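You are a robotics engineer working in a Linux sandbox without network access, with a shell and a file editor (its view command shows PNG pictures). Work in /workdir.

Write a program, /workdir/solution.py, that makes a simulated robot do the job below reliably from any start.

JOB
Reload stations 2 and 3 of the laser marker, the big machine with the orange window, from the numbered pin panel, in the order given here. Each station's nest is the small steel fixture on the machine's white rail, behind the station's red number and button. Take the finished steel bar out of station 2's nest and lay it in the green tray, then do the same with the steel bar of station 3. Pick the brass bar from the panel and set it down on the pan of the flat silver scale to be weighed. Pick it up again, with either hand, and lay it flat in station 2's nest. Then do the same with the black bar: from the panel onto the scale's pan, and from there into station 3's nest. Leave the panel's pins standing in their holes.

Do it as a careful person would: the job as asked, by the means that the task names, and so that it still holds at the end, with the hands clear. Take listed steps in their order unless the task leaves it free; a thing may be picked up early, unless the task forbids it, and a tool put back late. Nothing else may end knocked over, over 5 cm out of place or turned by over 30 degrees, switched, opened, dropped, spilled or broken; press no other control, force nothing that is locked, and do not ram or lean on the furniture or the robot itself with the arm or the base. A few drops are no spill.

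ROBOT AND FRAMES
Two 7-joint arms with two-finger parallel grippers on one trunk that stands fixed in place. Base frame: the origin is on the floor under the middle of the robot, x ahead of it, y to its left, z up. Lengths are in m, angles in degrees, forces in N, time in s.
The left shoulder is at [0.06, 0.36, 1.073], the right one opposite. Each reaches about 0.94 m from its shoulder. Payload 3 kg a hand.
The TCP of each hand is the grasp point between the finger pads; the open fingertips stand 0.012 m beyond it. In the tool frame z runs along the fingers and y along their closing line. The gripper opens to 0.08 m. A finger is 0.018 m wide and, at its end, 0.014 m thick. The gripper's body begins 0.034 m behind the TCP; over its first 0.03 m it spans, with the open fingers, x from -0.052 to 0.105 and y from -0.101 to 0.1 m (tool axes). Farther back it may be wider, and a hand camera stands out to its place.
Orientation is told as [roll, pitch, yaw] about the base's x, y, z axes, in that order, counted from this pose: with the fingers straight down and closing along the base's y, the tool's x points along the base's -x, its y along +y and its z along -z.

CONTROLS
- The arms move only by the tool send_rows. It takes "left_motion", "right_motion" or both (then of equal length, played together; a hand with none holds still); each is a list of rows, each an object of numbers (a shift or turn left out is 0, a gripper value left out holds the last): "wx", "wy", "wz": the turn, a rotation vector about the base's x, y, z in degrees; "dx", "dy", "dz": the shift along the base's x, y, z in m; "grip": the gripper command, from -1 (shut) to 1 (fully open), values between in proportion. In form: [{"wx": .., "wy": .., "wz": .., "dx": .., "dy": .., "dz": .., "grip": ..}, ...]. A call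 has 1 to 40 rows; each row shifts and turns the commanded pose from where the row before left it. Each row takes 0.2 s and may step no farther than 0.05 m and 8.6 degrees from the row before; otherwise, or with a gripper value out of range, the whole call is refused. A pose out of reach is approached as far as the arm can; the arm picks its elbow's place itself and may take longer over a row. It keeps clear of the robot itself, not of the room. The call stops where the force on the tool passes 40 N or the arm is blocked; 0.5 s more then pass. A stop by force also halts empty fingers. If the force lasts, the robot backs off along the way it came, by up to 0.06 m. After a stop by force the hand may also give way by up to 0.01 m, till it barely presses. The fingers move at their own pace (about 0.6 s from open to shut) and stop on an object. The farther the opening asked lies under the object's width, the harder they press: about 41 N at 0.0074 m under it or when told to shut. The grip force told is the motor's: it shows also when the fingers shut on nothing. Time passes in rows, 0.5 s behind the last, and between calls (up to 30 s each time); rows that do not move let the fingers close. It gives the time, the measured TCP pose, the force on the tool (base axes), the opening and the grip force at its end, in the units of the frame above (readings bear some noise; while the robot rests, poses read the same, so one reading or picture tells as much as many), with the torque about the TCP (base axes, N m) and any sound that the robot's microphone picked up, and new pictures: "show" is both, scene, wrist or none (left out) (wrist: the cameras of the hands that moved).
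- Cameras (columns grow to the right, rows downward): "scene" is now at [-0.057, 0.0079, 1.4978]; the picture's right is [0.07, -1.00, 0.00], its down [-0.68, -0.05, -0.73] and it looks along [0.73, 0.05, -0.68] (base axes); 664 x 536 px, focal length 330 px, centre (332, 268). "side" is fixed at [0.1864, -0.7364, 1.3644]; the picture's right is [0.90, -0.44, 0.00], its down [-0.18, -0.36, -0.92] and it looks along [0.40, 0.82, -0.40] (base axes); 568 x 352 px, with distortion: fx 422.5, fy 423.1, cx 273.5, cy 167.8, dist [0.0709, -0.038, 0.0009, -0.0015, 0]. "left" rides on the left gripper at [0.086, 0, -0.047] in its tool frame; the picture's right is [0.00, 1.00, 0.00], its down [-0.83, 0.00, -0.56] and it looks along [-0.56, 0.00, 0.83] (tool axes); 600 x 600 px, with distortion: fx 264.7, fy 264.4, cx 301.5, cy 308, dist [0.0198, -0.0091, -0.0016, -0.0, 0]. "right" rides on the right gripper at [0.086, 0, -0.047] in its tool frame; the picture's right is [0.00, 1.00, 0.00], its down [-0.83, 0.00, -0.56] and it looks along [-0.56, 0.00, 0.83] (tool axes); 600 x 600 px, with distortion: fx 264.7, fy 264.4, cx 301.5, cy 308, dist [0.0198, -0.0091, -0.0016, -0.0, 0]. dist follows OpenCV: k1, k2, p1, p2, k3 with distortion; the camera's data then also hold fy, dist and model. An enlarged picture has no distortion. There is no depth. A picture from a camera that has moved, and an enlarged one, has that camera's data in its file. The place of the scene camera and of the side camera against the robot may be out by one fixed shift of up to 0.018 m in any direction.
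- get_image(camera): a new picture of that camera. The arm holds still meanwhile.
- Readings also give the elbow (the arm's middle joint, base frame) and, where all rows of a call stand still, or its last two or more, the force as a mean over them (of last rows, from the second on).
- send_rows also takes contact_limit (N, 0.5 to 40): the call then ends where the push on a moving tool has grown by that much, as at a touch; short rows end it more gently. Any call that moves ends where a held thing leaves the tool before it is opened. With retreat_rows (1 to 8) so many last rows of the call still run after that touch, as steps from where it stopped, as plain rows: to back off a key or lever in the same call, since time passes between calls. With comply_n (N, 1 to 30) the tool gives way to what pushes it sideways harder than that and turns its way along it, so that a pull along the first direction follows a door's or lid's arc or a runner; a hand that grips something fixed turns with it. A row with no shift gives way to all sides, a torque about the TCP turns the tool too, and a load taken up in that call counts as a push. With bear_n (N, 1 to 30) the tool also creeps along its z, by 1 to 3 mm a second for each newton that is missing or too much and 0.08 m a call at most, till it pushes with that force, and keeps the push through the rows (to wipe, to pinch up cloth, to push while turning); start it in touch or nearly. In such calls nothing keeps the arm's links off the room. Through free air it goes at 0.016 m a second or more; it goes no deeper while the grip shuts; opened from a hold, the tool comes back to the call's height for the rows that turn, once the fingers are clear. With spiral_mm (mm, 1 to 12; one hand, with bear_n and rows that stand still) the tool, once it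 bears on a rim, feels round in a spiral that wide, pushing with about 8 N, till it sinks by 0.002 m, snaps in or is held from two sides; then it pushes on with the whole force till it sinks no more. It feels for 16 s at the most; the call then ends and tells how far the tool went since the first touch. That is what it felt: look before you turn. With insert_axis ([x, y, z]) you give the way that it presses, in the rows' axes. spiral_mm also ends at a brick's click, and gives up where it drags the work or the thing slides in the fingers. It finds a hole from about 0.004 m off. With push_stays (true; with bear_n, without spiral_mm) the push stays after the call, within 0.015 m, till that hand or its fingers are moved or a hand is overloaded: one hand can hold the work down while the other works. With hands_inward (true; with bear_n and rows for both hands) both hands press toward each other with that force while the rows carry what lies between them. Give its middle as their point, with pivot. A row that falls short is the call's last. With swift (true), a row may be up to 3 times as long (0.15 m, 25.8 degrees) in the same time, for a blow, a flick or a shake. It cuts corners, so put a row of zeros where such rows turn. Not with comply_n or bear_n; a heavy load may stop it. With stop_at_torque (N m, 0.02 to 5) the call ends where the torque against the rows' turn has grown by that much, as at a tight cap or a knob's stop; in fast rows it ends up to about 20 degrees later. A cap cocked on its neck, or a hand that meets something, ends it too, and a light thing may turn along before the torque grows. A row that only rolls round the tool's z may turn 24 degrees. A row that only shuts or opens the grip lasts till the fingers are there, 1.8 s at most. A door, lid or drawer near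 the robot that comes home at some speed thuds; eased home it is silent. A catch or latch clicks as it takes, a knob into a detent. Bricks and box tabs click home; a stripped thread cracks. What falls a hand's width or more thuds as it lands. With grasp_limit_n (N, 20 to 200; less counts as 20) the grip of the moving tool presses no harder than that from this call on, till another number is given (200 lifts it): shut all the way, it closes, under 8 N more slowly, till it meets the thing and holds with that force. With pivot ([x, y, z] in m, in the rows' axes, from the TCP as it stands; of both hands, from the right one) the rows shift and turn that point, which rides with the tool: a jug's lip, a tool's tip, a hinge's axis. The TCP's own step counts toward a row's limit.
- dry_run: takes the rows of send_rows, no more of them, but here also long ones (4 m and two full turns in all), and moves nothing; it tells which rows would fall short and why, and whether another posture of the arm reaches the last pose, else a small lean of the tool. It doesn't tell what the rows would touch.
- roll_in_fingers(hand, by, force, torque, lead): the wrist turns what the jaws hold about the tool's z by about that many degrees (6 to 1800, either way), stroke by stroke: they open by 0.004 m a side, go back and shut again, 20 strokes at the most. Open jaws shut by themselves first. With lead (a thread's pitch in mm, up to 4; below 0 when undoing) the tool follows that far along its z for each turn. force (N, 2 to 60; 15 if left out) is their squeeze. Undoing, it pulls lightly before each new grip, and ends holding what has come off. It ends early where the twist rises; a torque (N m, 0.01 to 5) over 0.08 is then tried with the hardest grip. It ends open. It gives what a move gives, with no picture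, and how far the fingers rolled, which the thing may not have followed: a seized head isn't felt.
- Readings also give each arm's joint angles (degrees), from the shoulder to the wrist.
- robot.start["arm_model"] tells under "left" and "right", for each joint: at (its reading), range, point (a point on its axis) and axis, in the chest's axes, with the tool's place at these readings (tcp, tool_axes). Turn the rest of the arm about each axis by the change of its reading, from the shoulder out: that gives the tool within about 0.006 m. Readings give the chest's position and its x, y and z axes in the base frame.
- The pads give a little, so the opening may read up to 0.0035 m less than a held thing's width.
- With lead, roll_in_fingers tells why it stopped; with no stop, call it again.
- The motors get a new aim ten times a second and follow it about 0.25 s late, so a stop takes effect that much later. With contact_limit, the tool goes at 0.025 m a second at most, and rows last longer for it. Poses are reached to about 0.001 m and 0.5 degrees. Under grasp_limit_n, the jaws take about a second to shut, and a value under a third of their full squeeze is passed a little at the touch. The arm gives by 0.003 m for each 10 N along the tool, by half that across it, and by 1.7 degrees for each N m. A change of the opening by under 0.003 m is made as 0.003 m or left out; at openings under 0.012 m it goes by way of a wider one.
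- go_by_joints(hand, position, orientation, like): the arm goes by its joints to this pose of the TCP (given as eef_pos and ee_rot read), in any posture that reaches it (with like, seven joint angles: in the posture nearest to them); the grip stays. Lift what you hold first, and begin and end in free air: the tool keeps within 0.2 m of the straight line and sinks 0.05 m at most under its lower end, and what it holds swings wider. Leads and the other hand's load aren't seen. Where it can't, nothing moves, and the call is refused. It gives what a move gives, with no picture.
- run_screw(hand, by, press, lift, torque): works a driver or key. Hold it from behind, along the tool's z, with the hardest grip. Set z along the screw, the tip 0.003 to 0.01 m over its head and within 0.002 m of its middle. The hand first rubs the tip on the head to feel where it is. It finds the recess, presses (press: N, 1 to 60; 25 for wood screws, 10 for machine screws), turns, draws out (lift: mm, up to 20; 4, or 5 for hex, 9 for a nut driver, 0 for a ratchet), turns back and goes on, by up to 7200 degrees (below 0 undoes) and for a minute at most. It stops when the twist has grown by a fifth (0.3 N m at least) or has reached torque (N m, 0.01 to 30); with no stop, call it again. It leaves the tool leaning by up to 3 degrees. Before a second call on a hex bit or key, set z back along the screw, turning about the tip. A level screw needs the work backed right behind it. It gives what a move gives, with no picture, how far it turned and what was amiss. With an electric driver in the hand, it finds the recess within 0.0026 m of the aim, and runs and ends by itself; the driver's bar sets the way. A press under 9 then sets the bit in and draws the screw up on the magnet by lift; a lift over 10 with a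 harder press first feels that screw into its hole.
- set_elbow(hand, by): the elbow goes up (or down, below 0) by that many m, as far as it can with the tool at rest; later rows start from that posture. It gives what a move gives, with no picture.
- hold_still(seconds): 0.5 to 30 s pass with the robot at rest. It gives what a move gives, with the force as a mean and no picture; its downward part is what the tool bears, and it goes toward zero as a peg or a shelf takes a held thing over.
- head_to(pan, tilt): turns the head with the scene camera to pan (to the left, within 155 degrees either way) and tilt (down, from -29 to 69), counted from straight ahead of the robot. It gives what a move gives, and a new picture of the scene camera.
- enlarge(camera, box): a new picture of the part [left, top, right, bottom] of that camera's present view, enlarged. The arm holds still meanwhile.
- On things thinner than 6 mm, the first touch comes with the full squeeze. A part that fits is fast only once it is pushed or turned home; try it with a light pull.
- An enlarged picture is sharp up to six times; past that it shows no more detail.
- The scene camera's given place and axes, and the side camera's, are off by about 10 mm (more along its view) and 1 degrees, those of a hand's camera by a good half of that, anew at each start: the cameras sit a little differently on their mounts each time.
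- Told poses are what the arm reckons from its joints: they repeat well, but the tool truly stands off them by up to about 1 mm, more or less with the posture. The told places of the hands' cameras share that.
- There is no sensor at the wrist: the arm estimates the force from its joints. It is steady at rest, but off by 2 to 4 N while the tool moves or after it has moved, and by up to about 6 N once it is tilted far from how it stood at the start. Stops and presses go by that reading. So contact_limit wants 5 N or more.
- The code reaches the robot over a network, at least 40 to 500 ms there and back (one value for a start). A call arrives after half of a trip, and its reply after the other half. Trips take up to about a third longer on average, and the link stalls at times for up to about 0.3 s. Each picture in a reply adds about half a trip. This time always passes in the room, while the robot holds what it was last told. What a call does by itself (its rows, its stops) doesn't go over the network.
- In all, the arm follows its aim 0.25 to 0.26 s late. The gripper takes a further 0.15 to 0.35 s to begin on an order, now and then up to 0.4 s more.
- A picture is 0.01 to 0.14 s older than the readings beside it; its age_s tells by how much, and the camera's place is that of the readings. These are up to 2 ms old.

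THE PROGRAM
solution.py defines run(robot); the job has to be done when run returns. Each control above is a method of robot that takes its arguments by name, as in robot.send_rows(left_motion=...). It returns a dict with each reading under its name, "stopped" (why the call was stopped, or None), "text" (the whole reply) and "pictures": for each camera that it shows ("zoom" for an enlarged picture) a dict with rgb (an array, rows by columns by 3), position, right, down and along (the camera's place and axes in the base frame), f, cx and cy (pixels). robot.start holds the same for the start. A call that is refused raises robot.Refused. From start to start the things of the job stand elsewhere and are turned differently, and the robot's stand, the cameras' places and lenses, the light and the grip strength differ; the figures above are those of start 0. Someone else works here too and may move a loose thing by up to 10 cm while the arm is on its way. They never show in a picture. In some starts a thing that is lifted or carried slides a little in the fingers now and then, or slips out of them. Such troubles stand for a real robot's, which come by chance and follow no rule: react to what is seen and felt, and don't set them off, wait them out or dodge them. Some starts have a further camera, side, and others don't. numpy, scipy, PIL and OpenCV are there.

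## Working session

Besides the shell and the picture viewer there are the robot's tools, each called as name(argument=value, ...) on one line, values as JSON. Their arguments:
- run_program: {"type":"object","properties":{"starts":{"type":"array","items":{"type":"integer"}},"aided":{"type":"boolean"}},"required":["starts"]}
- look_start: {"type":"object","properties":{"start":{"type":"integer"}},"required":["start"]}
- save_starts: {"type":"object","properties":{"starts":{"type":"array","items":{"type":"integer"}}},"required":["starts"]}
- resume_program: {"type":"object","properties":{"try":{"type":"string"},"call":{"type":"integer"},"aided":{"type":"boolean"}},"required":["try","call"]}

Start 0 reads:
clock: 0.0
left_eef_pos: [0.5996, 0.3527, 1.1706]
left_ee_rot: [0.0, 0.0, 0.0]
left_ft_force: [0.0, 0.0, 0.0]
left_wrist_torque: [0.0, 0.0, 0.0]
left_opening: 0.08
left_grasp_force: 0.0
left_joint angles: [1.4, -4.2, -0.6, 108.8, 0.0, 75.4, 0.8]
left_elbow: [0.1191, 0.359, 1.394]
right_eef_pos: [0.6185, -0.2646, 1.2069]
right_ee_rot: [-0.2, 0.0, 0.1]
right_ft_force: [0.0, 0.0, 0.0]
right_wrist_torque: [0.0, 0.0, 0.0]
right_opening: 0.08
right_grasp_force: 0.1
right_joint angles: [5.0, 0.8, 4.8, 97.5, -0.2, 81.7, 9.7]
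right_elbow: [0.1461, -0.346, 1.388]
chest position: [-0.0001, 0.0001, 1.0729]
chest axes: [[1.0, 0.0, 0.0], [0.0, 1.0, 0.0], [0.0, 0.0, 1.0]]
head pan, tilt: [4.2, 42.7]
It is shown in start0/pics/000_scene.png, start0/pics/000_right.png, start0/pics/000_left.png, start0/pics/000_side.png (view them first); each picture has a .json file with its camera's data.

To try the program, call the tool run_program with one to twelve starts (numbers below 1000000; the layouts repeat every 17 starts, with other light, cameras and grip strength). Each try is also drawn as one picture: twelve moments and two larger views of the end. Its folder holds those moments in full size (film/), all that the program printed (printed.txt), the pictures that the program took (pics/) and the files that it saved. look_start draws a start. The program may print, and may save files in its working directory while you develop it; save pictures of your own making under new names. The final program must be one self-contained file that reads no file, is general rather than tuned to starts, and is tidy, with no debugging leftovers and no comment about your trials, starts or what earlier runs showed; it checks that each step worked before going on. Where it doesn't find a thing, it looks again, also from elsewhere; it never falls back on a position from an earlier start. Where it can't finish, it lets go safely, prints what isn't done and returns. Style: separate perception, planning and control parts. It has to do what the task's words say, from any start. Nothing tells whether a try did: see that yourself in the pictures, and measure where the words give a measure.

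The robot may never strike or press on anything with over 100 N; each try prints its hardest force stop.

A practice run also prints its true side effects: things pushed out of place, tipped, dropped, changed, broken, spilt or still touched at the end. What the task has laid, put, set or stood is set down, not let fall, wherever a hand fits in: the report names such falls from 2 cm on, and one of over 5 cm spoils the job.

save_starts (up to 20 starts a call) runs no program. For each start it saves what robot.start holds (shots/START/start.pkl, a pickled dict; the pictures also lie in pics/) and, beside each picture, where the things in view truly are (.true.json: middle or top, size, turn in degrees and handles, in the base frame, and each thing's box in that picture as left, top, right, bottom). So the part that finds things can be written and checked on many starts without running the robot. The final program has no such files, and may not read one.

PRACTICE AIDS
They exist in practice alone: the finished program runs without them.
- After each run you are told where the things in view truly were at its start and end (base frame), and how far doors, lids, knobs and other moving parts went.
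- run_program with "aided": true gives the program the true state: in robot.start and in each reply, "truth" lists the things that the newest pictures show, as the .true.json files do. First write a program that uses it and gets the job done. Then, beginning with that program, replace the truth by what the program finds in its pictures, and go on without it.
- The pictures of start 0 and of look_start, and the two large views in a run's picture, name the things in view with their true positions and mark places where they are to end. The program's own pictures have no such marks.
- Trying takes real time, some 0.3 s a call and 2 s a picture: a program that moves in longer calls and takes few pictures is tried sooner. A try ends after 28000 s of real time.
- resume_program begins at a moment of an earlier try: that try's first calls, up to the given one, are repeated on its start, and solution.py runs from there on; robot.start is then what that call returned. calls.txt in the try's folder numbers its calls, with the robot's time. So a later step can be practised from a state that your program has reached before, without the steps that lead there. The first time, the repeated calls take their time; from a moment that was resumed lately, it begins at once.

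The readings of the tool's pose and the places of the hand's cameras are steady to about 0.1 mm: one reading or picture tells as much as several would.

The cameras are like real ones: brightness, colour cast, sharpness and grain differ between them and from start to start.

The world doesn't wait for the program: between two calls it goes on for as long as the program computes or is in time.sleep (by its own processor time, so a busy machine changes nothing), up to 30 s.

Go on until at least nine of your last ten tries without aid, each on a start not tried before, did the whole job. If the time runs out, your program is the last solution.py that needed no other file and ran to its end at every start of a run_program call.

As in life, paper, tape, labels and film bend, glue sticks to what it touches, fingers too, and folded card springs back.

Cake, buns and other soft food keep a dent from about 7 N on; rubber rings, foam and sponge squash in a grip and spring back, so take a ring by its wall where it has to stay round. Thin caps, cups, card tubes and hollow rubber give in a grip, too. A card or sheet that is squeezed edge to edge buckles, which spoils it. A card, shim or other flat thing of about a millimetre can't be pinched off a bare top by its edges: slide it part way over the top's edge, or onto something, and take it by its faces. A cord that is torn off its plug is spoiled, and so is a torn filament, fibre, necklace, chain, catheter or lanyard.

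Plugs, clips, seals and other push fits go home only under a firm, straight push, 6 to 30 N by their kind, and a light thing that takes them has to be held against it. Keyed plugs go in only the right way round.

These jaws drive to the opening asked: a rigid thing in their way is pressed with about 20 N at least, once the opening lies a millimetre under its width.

```bash
cd /workdir; ls -laR . | head -50; cat start0/pics/*.json; nproc; python3 -V
```

```text
.:
total 16
drwxr-xr-x  4 agent agent 4096 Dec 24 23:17 .
drwxr-xr-x 22 root  root  4096 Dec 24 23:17 ..
drwxr-xr-x  2 agent agent 4096 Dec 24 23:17 pics
drwxr-xr-x  3 agent agent 4096 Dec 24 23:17 start0

./pics:
total 8
drwxr-xr-x 2 agent agent 4096 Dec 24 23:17 .
drwxr-xr-x 4 agent agent 4096 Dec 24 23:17 ..

./start0:
total 12
drwxr-xr-x 3 agent agent 4096 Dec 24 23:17 .
drwxr-xr-x 4 agent agent 4096 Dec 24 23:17 ..
drwxr-xr-x 2 agent agent 4096 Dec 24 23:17 pics

./start0/pics:
total 1760
drwxr-xr-x 2 agent agent   4096 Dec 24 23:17 .
drwxr-xr-x 3 agent agent   4096 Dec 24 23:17 ..
-rw-r--r-- 1 agent agent    274 Jan  1  1970 000_left.json
-rw-r--r-- 1 agent agent 461507 Jan  1  1970 000_left.png
-rw-r--r-- 1 agent agent    272 Jan  1  1970 000_right.json
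-rw-r--r-- 1 agent agent 530097 Jan  1  1970 000_right.png
-rw-r--r-- 1 agent agent    196 Jan  1  1970 000_scene.json
-rw-r--r-- 1 agent agent 473980 Jan  1  1970 000_scene.png
-rw-r--r-- 1 agent agent    276 Jan  1  1970 000_side.json
-rw-r--r-- 1 agent agent 305501 Jan  1  1970 000_side.png
{"position": [0.5137, 0.3534, 1.2173], "right": [-0.0001, 1.0, -0.0003], "down": [0.8266, 0.0003, 0.5627], "along": [0.5627, -0.0002, -0.8266], "f": 264.7, "cx": 301.5, "cy": 308.0, "fy": 264.4, "dist": [0.0198, -0.0091, -0.0016, -0.0, 0], "model": "radial", "age_s": 0.091}{"position": [0.5321, -0.2634, 1.254], "right": [-0.0017, 1.0, -0.0034], "down": [0.827, 0.0033, 0.5621], "along": [0.5621, -0.0019, -0.827], "f": 264.7, "cx": 301.5, "cy": 308.0, "fy": 264.4, "dist": [0.0198, -0.0091, -0.0016, -0.0, 0], "model": "radial", "age_s": 0.108}{"position": [-0.057, 0.0079, 1.4978], "right": [0.0737, -0.9973, 0.0], "down": [-0.6769, -0.05, -0.7344], "along": [0.7324, 0.0541, -0.6787], "f": 330.2, "cx": 332.0, "cy": 268.0, "age_s": 0.103}{"position": [0.1864, -0.7364, 1.3644], "right": [0.8985, -0.439, 0.0], "down": [-0.1755, -0.3593, -0.9166], "along": [0.4023, 0.8235, -0.3999], "f": 422.5, "cx": 273.5, "cy": 167.8, "fy": 423.1, "dist": [0.0709, -0.038, 0.0009, -0.0015, 0], "model": "radial", "age_s": 0.104}2
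Python 3.13.15
```

View /workdir/start0/pics/000_scene.png

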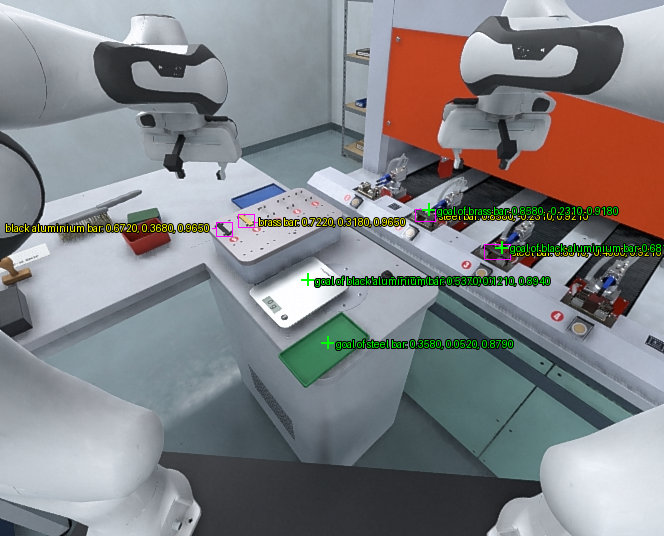

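View /workdir/start0/pics/000_right.png

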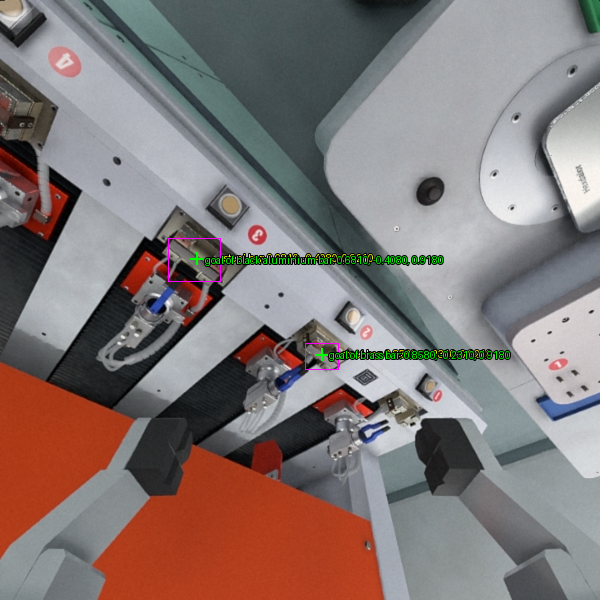

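View /workdir/start0/pics/000_left.png

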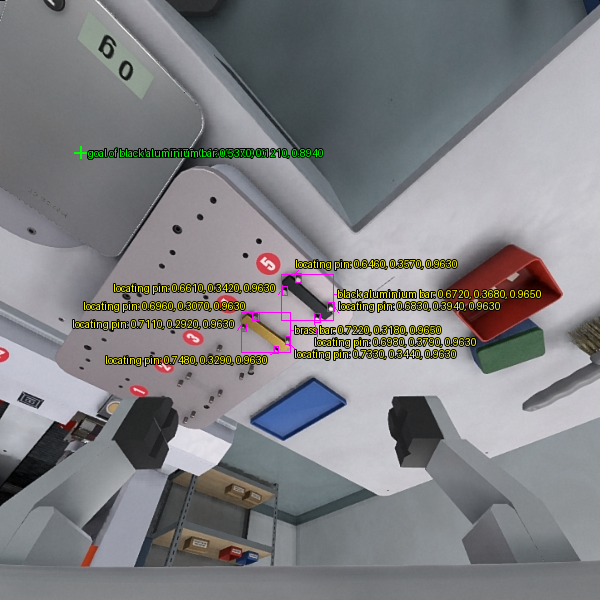

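View /workdir/start0/pics/000_side.png

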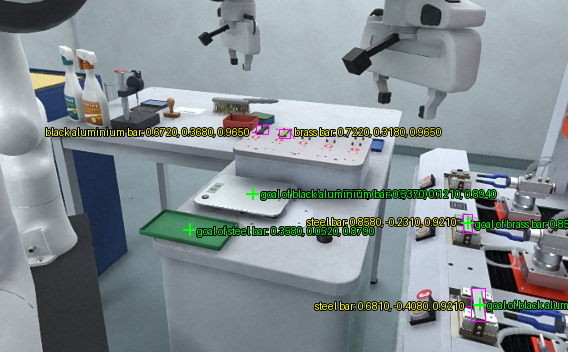

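save_starts(starts=[0,1,2,3,4,5,6,7,8,9,10,11,12,13,14,15,16])

```text
shots/0: start.pkl, pics/000_scene.true.json, pics/000_right.true.json, pics/000_left.true.json, pics/000_side.true.json
shots/1: start.pkl, pics/000_scene.true.json, pics/000_right.true.json, pics/000_left.true.json, pics/000_side.true.json
shots/2: start.pkl, pics/000_scene.true.json, pics/000_right.true.json, pics/000_left.true.json, pics/000_side.true.json
shots/3: start.pkl, pics/000_scene.true.json, pics/000_right.true.json, pics/000_left.true.json, pics/000_side.true.json
shots/4: start.pkl, pics/000_scene.true.json, pics/000_right.true.json, pics/000_left.true.json, pics/000_side.true.json
shots/5: start.pkl, pics/000_scene.true.json, pics/000_right.true.json, pics/000_left.true.json, pics/000_side.true.json
shots/6: start.pkl, pics/000_scene.true.json, pics/000_right.true.json, pics/000_left.true.json, pics/000_side.true.json
shots/7: start.pkl, pics/000_scene.true.json, pics/000_right.true.json, pics/000_left.true.json, pics/000_side.true.json
shots/8: start.pkl, pics/000_scene.true.json, pics/000_right.true.json, pics/000_left.true.json, pics/000_side.true.json
shots/9: start.pkl, pics/000_scene.true.json, pics/000_right.true.json, pics/000_left.true.json, pics/000_side.true.json
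shots/10: start.pkl, pics/000_scene.true.json, pics/000_right.true.json, pics/000_left.true.json, pics/000_side.true.json
shots/11: start.pkl, pics/000_scene.true.json, pics/000_right.true.json, pics/000_left.true.json, pics/000_side.true.json
shots/12: start.pkl, pics/000_scene.true.json, pics/000_right.true.json, pics/000_left.true.json, pics/000_side.true.json
shots/13: start.pkl, pics/000_scene.true.json, pics/000_right.true.json, pics/000_left.true.json, pics/000_side.true.json
shots/14: start.pkl, pics/000_scene.true.json, pics/000_right.true.json, pics/000_left.true.json, pics/000_side.true.json
shots/15: start.pkl, pics/000_scene.true.json, pics/000_right.true.json, pics/000_left.true.json, pics/000_side.true.json
shots/16: start.pkl, pics/000_scene.true.json, pics/000_right.true.json, pics/000_left.true.json, pics/000_side.true.json
```

```bash
cd /workdir; ls -R shots/0; cat shots/0/pics/000_scene.true.json; echo; cat shots/0/pics/000_left.true.json; python3 -c "
import pickle
d=pickle.load(open('shots/0/start.pkl','rb'))
for k,v in d.items():
    if k=='pictures':
        for c,p in v.items():
            print(c,{a:(b if a!='rgb' else b.shape) for a,b in p.items()})
    else: print(k,':',v)
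"
```

```text
shots/0:
pics
start.pkl

shots/0/pics:
000_left.json
000_left.png
000_left.true.json
000_right.json
000_right.png
000_right.true.json
000_scene.json
000_scene.png
000_scene.true.json
000_side.json
000_side.png
000_side.true.json
{"time_s": 0.0, "things": [{"name": "steel bar", "centre": [0.858, -0.231, 0.921], "size": [0.013, 0.07, 0.006], "yaw": 135.0, "tilt": 0, "foot_top_z": [0.918, 0.924], "box": [415, 209, 435, 221]}, {"name": "done tray", "top": [0.358, 0.052, 0.879], "size": [0.182, 0.092], "yaw": 135.0}, {"name": "steel bar", "centre": [0.681, -0.408, 0.921], "size": [0.013, 0.07, 0.006], "yaw": 135.0, "tilt": 0, "foot_top_z": [0.918, 0.924], "box": [484, 244, 510, 259]}, {"name": "brass bar", "centre": [0.722, 0.318, 0.965], "size": [0.013, 0.07, 0.006], "yaw": 135.0, "tilt": 0, "foot_top_z": [0.962, 0.968], "box": [238, 214, 254, 227]}, {"name": "parts scale pan", "top": [0.537, 0.121, 0.894], "size": [0.146, 0.14], "yaw": -135.0}, {"name": "station two nest", "top": [0.858, -0.231, 0.918], "size": [0.015, 0.073], "yaw": 135.0}, {"name": "black aluminium bar", "centre": [0.672, 0.368, 0.965], "size": [0.013, 0.07, 0.006], "yaw": 135.0, "tilt": 0, "foot_top_z": [0.962, 0.968], "box": [216, 222, 232, 236]}, {"name": "station three nest", "top": [0.681, -0.408, 0.918], "size": [0.015, 0.073], "yaw": 135.0}, {"name": "locating pin", "centre": [0.646, 0.357, 0.963], "size": [0.006, 0.006, 0.017], "yaw": 135.0, "tilt": 0, "foot_top_z": [0.954, 0.971]}, {"name": "locating pin", "centre": [0.661, 0.342, 0.963], "size": [0.006, 0.006, 0.017], "yaw": 135.0, "tilt": 0, "foot_top_z": [0.954, 0.971]}, {"name": "locating pin", "centre": [0.683, 0.394, 0.963], "size": [0.006, 0.006, 0.017], "yaw": 135.0, "tilt": 0, "foot_top_z": [0.954, 0.971]}, {"name": "locating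 pin", "centre": [0.698, 0.379, 0.963], "size": [0.006, 0.006, 0.017], "yaw": 135.0, "tilt": 0, "foot_top_z": [0.954, 0.971]}, {"name": "locating pin", "centre": [0.696, 0.307, 0.963], "size": [0.006, 0.006, 0.017], "yaw": 135.0, "tilt": 0, "foot_top_z": [0.954, 0.971]}, {"name": "locating pin", "centre": [0.711, 0.292, 0.963], "size": [0.006, 0.006, 0.017], "yaw": 135.0, "tilt": 0, "foot_top_z": [0.954, 0.971]}, {"name": "locating pin", "centre": [0.733, 0.344, 0.963], "size": [0.006, 0.006, 0.017], "yaw": 135.0, "tilt": 0, "foot_top_z": [0.954, 0.971]}, {"name": "locating pin", "centre": [0.748, 0.329, 0.963], "size": [0.006, 0.006, 0.017], "yaw": 135.0, "tilt": 0, "foot_top_z": [0.954, 0.971]}]}
{"time_s": 0.0, "things": [{"name": "steel bar", "centre": [0.858, -0.231, 0.921], "size": [0.013, 0.07, 0.006], "yaw": 135.0, "tilt": 0, "foot_top_z": [0.918, 0.924]}, {"name": "done tray", "top": [0.358, 0.052, 0.879], "size": [0.182, 0.092], "yaw": 135.0}, {"name": "steel bar", "centre": [0.681, -0.408, 0.921], "size": [0.013, 0.07, 0.006], "yaw": 135.0, "tilt": 0, "foot_top_z": [0.918, 0.924]}, {"name": "brass bar", "centre": [0.722, 0.318, 0.965], "size": [0.013, 0.07, 0.006], "yaw": 135.0, "tilt": 0, "foot_top_z": [0.962, 0.968], "box": [241, 312, 290, 352]}, {"name": "parts scale pan", "top": [0.537, 0.121, 0.894], "size": [0.146, 0.14], "yaw": -135.0}, {"name": "station two nest", "top": [0.858, -0.231, 0.918], "size": [0.015, 0.073], "yaw": 135.0}, {"name": "black aluminium bar", "centre": [0.672, 0.368, 0.965], "size": [0.013, 0.07, 0.006], "yaw": 135.0, "tilt": 0, "foot_top_z": [0.962, 0.968], "box": [281, 274, 333, 320]}, {"name": "station three nest", "top": [0.681, -0.408, 0.918], "size": [0.015, 0.073], "yaw": 135.0}, {"name": "locating pin", "centre": [0.646, 0.357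, 0.963], "size": [0.006, 0.006, 0.017], "yaw": 135.0, "tilt": 0, "foot_top_z": [0.954, 0.971], "box": [295, 273, 301, 282]}, {"name": "locating pin", "centre": [0.661, 0.342, 0.963], "size": [0.006, 0.006, 0.017], "yaw": 135.0, "tilt": 0, "foot_top_z": [0.954, 0.971], "box": [282, 286, 287, 295]}, {"name": "locating pin", "centre": [0.683, 0.394, 0.963], "size": [0.006, 0.006, 0.017], "yaw": 135.0, "tilt": 0, "foot_top_z": [0.954, 0.971], "box": [327, 302, 334, 311]}, {"name": "locating pin", "centre": [0.698, 0.379, 0.963], "size": [0.006, 0.006, 0.017], "yaw": 135.0, "tilt": 0, "foot_top_z": [0.954, 0.971], "box": [314, 313, 320, 322]}, {"name": "locating pin", "centre": [0.696, 0.307, 0.963], "size": [0.006, 0.006, 0.017], "yaw": 135.0, "tilt": 0, "foot_top_z": [0.954, 0.971], "box": [252, 312, 259, 320]}, {"name": "locating pin", "centre": [0.711, 0.292, 0.963], "size": [0.006, 0.006, 0.017], "yaw": 135.0, "tilt": 0, "foot_top_z": [0.954, 0.971], "box": [241, 323, 246, 331]}, {"name": "locating pin", "centre": [0.733, 0.344, 0.963], "size": [0.006, 0.006, 0.017], "yaw": 135.0, "tilt": 0, "foot_top_z": [0.954, 0.971], "box": [285, 336, 290, 344]}, {"name": "locating pin", "centre": [0.748, 0.329, 0.963], "size": [0.006, 0.006, 0.017], "yaw": 135.0, "tilt": 0, "foot_top_z": [0.954, 0.971], "box": [274, 346, 278, 353]}]}stopped : None
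text : clock: 0.0
left_eef_pos: [0.5996, 0.3527, 1.1706]
left_ee_rot: [0.0, 0.0, 0.0]
left_ft_force: [0.0, 0.0, 0.0]
left_wrist_torque: [0.0, 0.0, 0.0]
left_opening: 0.08
left_grasp_force: 0.0
left_joint angles: [1.4, -4.2, -0.6, 108.8, 0.0, 75.4, 0.8]
left_elbow: [0.1191, 0.359, 1.394]
right_eef_pos: [0.6185, -0.2646, 1.2069]
right_ee_rot: [-0.2, 0.0, 0.1]
right_ft_force: [0.0, 0.0, 0.0]
right_wrist_torque: [0.0, 0.0, 0.0]
right_opening: 0.08
right_grasp_force: 0.1
right_joint angles: [5.0, 0.8, 4.8, 97.5, -0.2, 81.7, 9.7]
right_elbow: [0.1461, -0.346, 1.388]
chest position: [-0.0001, 0.0001, 1.0729]
chest axes: [[1.0, 0.0, 0.0], [0.0, 1.0, 0.0], [0.0, 0.0, 1.0]]
head pan, tilt: [4.2, 42.7]
clock : 0.0
left_eef_pos : [0.5996, 0.3527, 1.1706]
left_ee_rot : [0.0, 0.0, 0.0]
left_ft_force : [0.0, 0.0, 0.0]
left_wrist_torque : [0.0, 0.0, 0.0]
left_opening : 0.08
left_grasp_force : 0.0
left_joint angles : [1.4, -4.2, -0.6, 108.8, 0.0, 75.4, 0.8]
left_elbow : [0.1191, 0.359, 1.394]
right_eef_pos : [0.6185, -0.2646, 1.2069]
right_ee_rot : [-0.2, 0.0, 0.1]
right_ft_force : [0.0, 0.0, 0.0]
right_wrist_torque : [0.0, 0.0, 0.0]
right_opening : 0.08
right_grasp_force : 0.1
right_joint angles : [5.0, 0.8, 4.8, 97.5, -0.2, 81.7, 9.7]
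right_elbow : [0.1461, -0.346, 1.388]
chest position : [-0.0001, 0.0001, 1.0729]
chest axes : [[1.0, 0.0, 0.0], [0.0, 1.0, 0.0], [0.0, 0.0, 1.0]]
head pan, tilt : [4.2, 42.7]
scene {'position': array([-0.057 ,  0.0079,  1.4978]), 'right': array([ 0.0737, -0.9973,  0.    ]), 'down': array([-0.6769, -0.05  , -0.7344]), 'along': array([ 0.7324,  0.0541, -0.6787]), 'f': 330.2, 'cx': 332.0, 'cy': 268.0, 'age_s': 0.103, 'rgb': (536, 664, 3)}
right {'position': array([ 0.5321, -0.2634,  1.254 ]), 'right': array([-0.0017,  1.    , -0.0034]), 'down': array([0.827 , 0.0033, 0.5621]), 'along': array([ 0.5621, -0.0019, -0.827 ]), 'f': 264.7, 'cx': 301.5, 'cy': 308.0, 'fy': 264.4, 'dist': array([ 0.0198, -0.0091, -0.0016, -0.    ,  0.    ]), 'model': 'radial', 'age_s': 0.108, 'rgb': (600, 600, 3)}
left {'position': array([0.5137, 0.3534, 1.2173]), 'right': array([-1.e-04,  1.e+00, -3.e-04]), 'down': array([8.266e-01, 3.000e-04, 5.627e-01]), 'along': array([ 5.627e-01, -2.000e-04, -8.266e-01]), 'f': 264.7, 'cx': 301.5, 'cy': 308.0, 'fy': 264.4, 'dist': array([ 0.0198, -0.0091, -0.0016, -0.    ,  0.    ]), 'model': 'radial', 'age_s': 0.091, 'rgb': (600, 600, 3)}
side {'position': array([ 0.1864, -0.7364,  1.3644]), 'right': array([ 0.8985, -0.439 ,  0.    ]), 'down': array([-0.1755, -0.3593, -0.9166]), 'along': array([ 0.4023,  0.8235, -0.3999]), 'f': 422.5, 'cx': 273.5, 'cy': 167.8, 'fy': 423.1, 'dist': array([ 0.0709, -0.038 ,  0.0009, -0.0015,  0.    ]), 'model': 'radial', 'age_s': 0.104, 'rgb': (352, 568, 3)}
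arm_model : {'left': {'at': [1.35, -4.18, -0.55, 108.77, -0.04, 75.41, 0.8], 'range': [[-164.0, 164.0], [-99.0, 99.0], [-164.0, 164.0], [6.0, 174.0], [-164.0, 164.0], [-33.0, 179.0], [-209.0, 119.0]], 'point': [[0.06, 0.36, 0.0], [0.06, 0.36, 0.0], [0.037, 0.3605, 0.3152], [0.1193, 0.3594, 0.3212], [0.5116, 0.3539, 0.3043], [0.5116, 0.3539, 0.3043], [0.5996, 0.3527, 0.1973]], 'axis': [[0.0, 0.0, -1.0], [0.0236, 0.9997, 0.0], [0.0728, -0.0017, -0.9973], [0.014, 0.9999, -0.0007], [-0.9677, 0.0137, 0.2519], [0.0142, 0.9999, 0.0], [0.0, 0.0, 1.0]], 'slides': [False, False, False, False, False, False, False], 'tcp': [0.5996, 0.3527, 0.0973], 'tool_axes': [[-1.0, 0.0002, 0.0], [0.0002, 1.0, 0.0], [0.0, 0.0, -1.0]]}, 'right': {'at': [4.99, 0.79, 4.81, 97.55, -0.24, 81.71, 9.73], 'range': [[-164.0, 164.0], [-99.0, 99.0], [-164.0, 164.0], [6.0, 174.0], [-164.0, 164.0], [-33.0, 179.0], [-209.0, 119.0]], 'point': [[0.06, -0.36, 0.0], [0.06, -0.36, 0.0], [0.0644, -0.3596, 0.316], [0.1456, -0.3456, 0.3148], [0.5318, -0.2789, 0.3408], [0.5318, -0.2789, 0.3408], [0.6185, -0.2642, 0.2337]], 'axis': [[0.0, 0.0, 1.0], [-0.0871, 0.9962, 0.0], [0.0138, 0.0012, 0.9999], [-0.1702, 0.9854, 0.0012], [0.975, 0.1686, -0.145], [-0.1708, 0.9853, -0.003], [-0.0004, -0.0031, -1.0]], 'slides': [False, False, False, False, False, False, False], 'tcp': [0.6185, -0.2645, 0.1337], 'tool_axes': [[-1.0, -0.0018, 0.0004], [-0.0018, 1.0, -0.0031], [-0.0004, -0.0031, -1.0]]}}
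```

```bash
cd /workdir; cat > summ.py <<'E'
import pickle,json,numpy as np
for s in range(17):
    d=pickle.load(open(f'shots/{s}/start.pkl','rb'))
    t=json.load(open(f'shots/{s}/pics/000_scene.true.json'))['things']
    print('---',s,d['left_eef_pos'],d['left_ee_rot'],d['right_eef_pos'],d['right_ee_rot'],d['head pan, tilt'],d['chest position'],list(d['pictures']), {c:(p['rgb'].shape[:2],p['f']) for c,p in d['pictures'].items()})
    for x in t:
        if 'pin' in x['name']: continue
        print('   ',x['name'],x.get('centre',x.get('top')),x['size'],x['yaw'],x.get('box'))
E
python3 summ.py
python3 - <<'E'
from PIL import Image
import numpy as np
for k,rng in enumerate([range(0,6),range(6,12),range(12,17)]):
    W=Image.new('RGB',(664*3,536*2))
    for i,s in enumerate(rng):
        im=Image.open(f'/workdir/shots/{s}/pics/000_scene.png'); W.paste(im,((i%3)*664,(i//3)*536))
    W.save(f'/tmp/m{k}.png')
E
```

```text
--- 0 [0.5996, 0.3527, 1.1706] [0.0, 0.0, 0.0] [0.6185, -0.2646, 1.2069] [-0.2, 0.0, 0.1] [4.2, 42.7] [-0.0001, 0.0001, 1.0729] ['scene', 'right', 'left', 'side'] {'scene': ((536, 664), 330.2), 'right': ((600, 600), 264.7), 'left': ((600, 600), 264.7), 'side': ((352, 568), 422.5)}
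    steel bar [0.858, -0.231, 0.921] [0.013, 0.07, 0.006] 135.0 [415, 209, 435, 221]
    done tray [0.358, 0.052, 0.879] [0.182, 0.092] 135.0 None
    steel bar [0.681, -0.408, 0.921] [0.013, 0.07, 0.006] 135.0 [484, 244, 510, 259]
    brass bar [0.722, 0.318, 0.965] [0.013, 0.07, 0.006] 135.0 [238, 214, 254, 227]
    parts scale pan [0.537, 0.121, 0.894] [0.146, 0.14] -135.0 None
    station two nest [0.858, -0.231, 0.918] [0.015, 0.073] 135.0 None
    black aluminium bar [0.672, 0.368, 0.965] [0.013, 0.07, 0.006] 135.0 [216, 222, 232, 236]
    station three nest [0.681, -0.408, 0.918] [0.015, 0.073] 135.0 None
--- 1 [0.6141, 0.2671, 1.2093] [0.0, 0.0, 0.0] [0.6103, -0.2071, 1.1829] [0.0, -0.1, 0.0] [-5.2, 50.8] [-0.0, 0.0002, 1.0731] ['scene', 'right', 'left', 'side'] {'scene': ((536, 664), 252.1), 'right': ((600, 600), 264.7), 'left': ((600, 600), 264.7), 'side': ((352, 568), 426.1)}
    steel bar [0.858, -0.231, 0.921] [0.013, 0.07, 0.006] 135.0 [354, 170, 370, 178]
    done tray [0.364, 0.046, 0.879] [0.182, 0.092] 135.0 None
    steel bar [0.681, -0.408, 0.921] [0.013, 0.07, 0.006] 135.0 [408, 193, 427, 202]
    brass bar [0.722, 0.318, 0.965] [0.013, 0.07, 0.006] 135.0 [207, 186, 222, 197]
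    parts scale pan [0.543, 0.115, 0.894] [0.146, 0.14] -135.0 None
    station two nest [0.858, -0.231, 0.918] [0.015, 0.073] 135.0 None
    black aluminium bar [0.672, 0.368, 0.965] [0.013, 0.07, 0.006] 135.0 [188, 196, 203, 207]
    station three nest [0.681, -0.408, 0.918] [0.015, 0.073] 135.0 None
--- 2 [0.5189, 0.301, 1.1554] [0.0, 0.0, 0.0] [0.576, -0.2297, 1.1465] [0.0, 0.0, 0.0] [-1.4, 42.3] [-0.0001, -0.0, 1.073] ['scene', 'right', 'left', 'side'] {'scene': ((536, 664), 316.3), 'right': ((600, 600), 264.7), 'left': ((600, 600), 264.7), 'side': ((352, 568), 466.1)}
    steel bar [0.858, -0.231, 0.921] [0.013, 0.07, 0.006] 135.0 [390, 215, 409, 225]
    done tray [0.373, 0.037, 0.88] [0.182, 0.092] 135.0 None
    steel bar [0.681, -0.408, 0.921] [0.013, 0.07, 0.006] 135.0 [458, 246, 483, 259]
    brass bar [0.722, 0.318, 0.965] [0.013, 0.07, 0.006] 135.0 [215, 228, 231, 241]
    parts scale pan [0.551, 0.106, 0.894] [0.146, 0.14] -135.0 None
    station two nest [0.858, -0.231, 0.918] [0.015, 0.073] 135.0 None
    black aluminium bar [0.672, 0.368, 0.965] [0.013, 0.07, 0.006] 135.0 [192, 238, 209, 252]
    station three nest [0.681, -0.408, 0.918] [0.015, 0.073] 135.0 NoneTraceback (most recent call last):
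  File "/workdir/summ.py", line 8, in <module>
    print('   ',x['name'],x.get('centre',x.get('top')),x['size'],x['yaw'],x.get('box'))
                                                       ~^^^^^^^^
KeyError: 'size'
```

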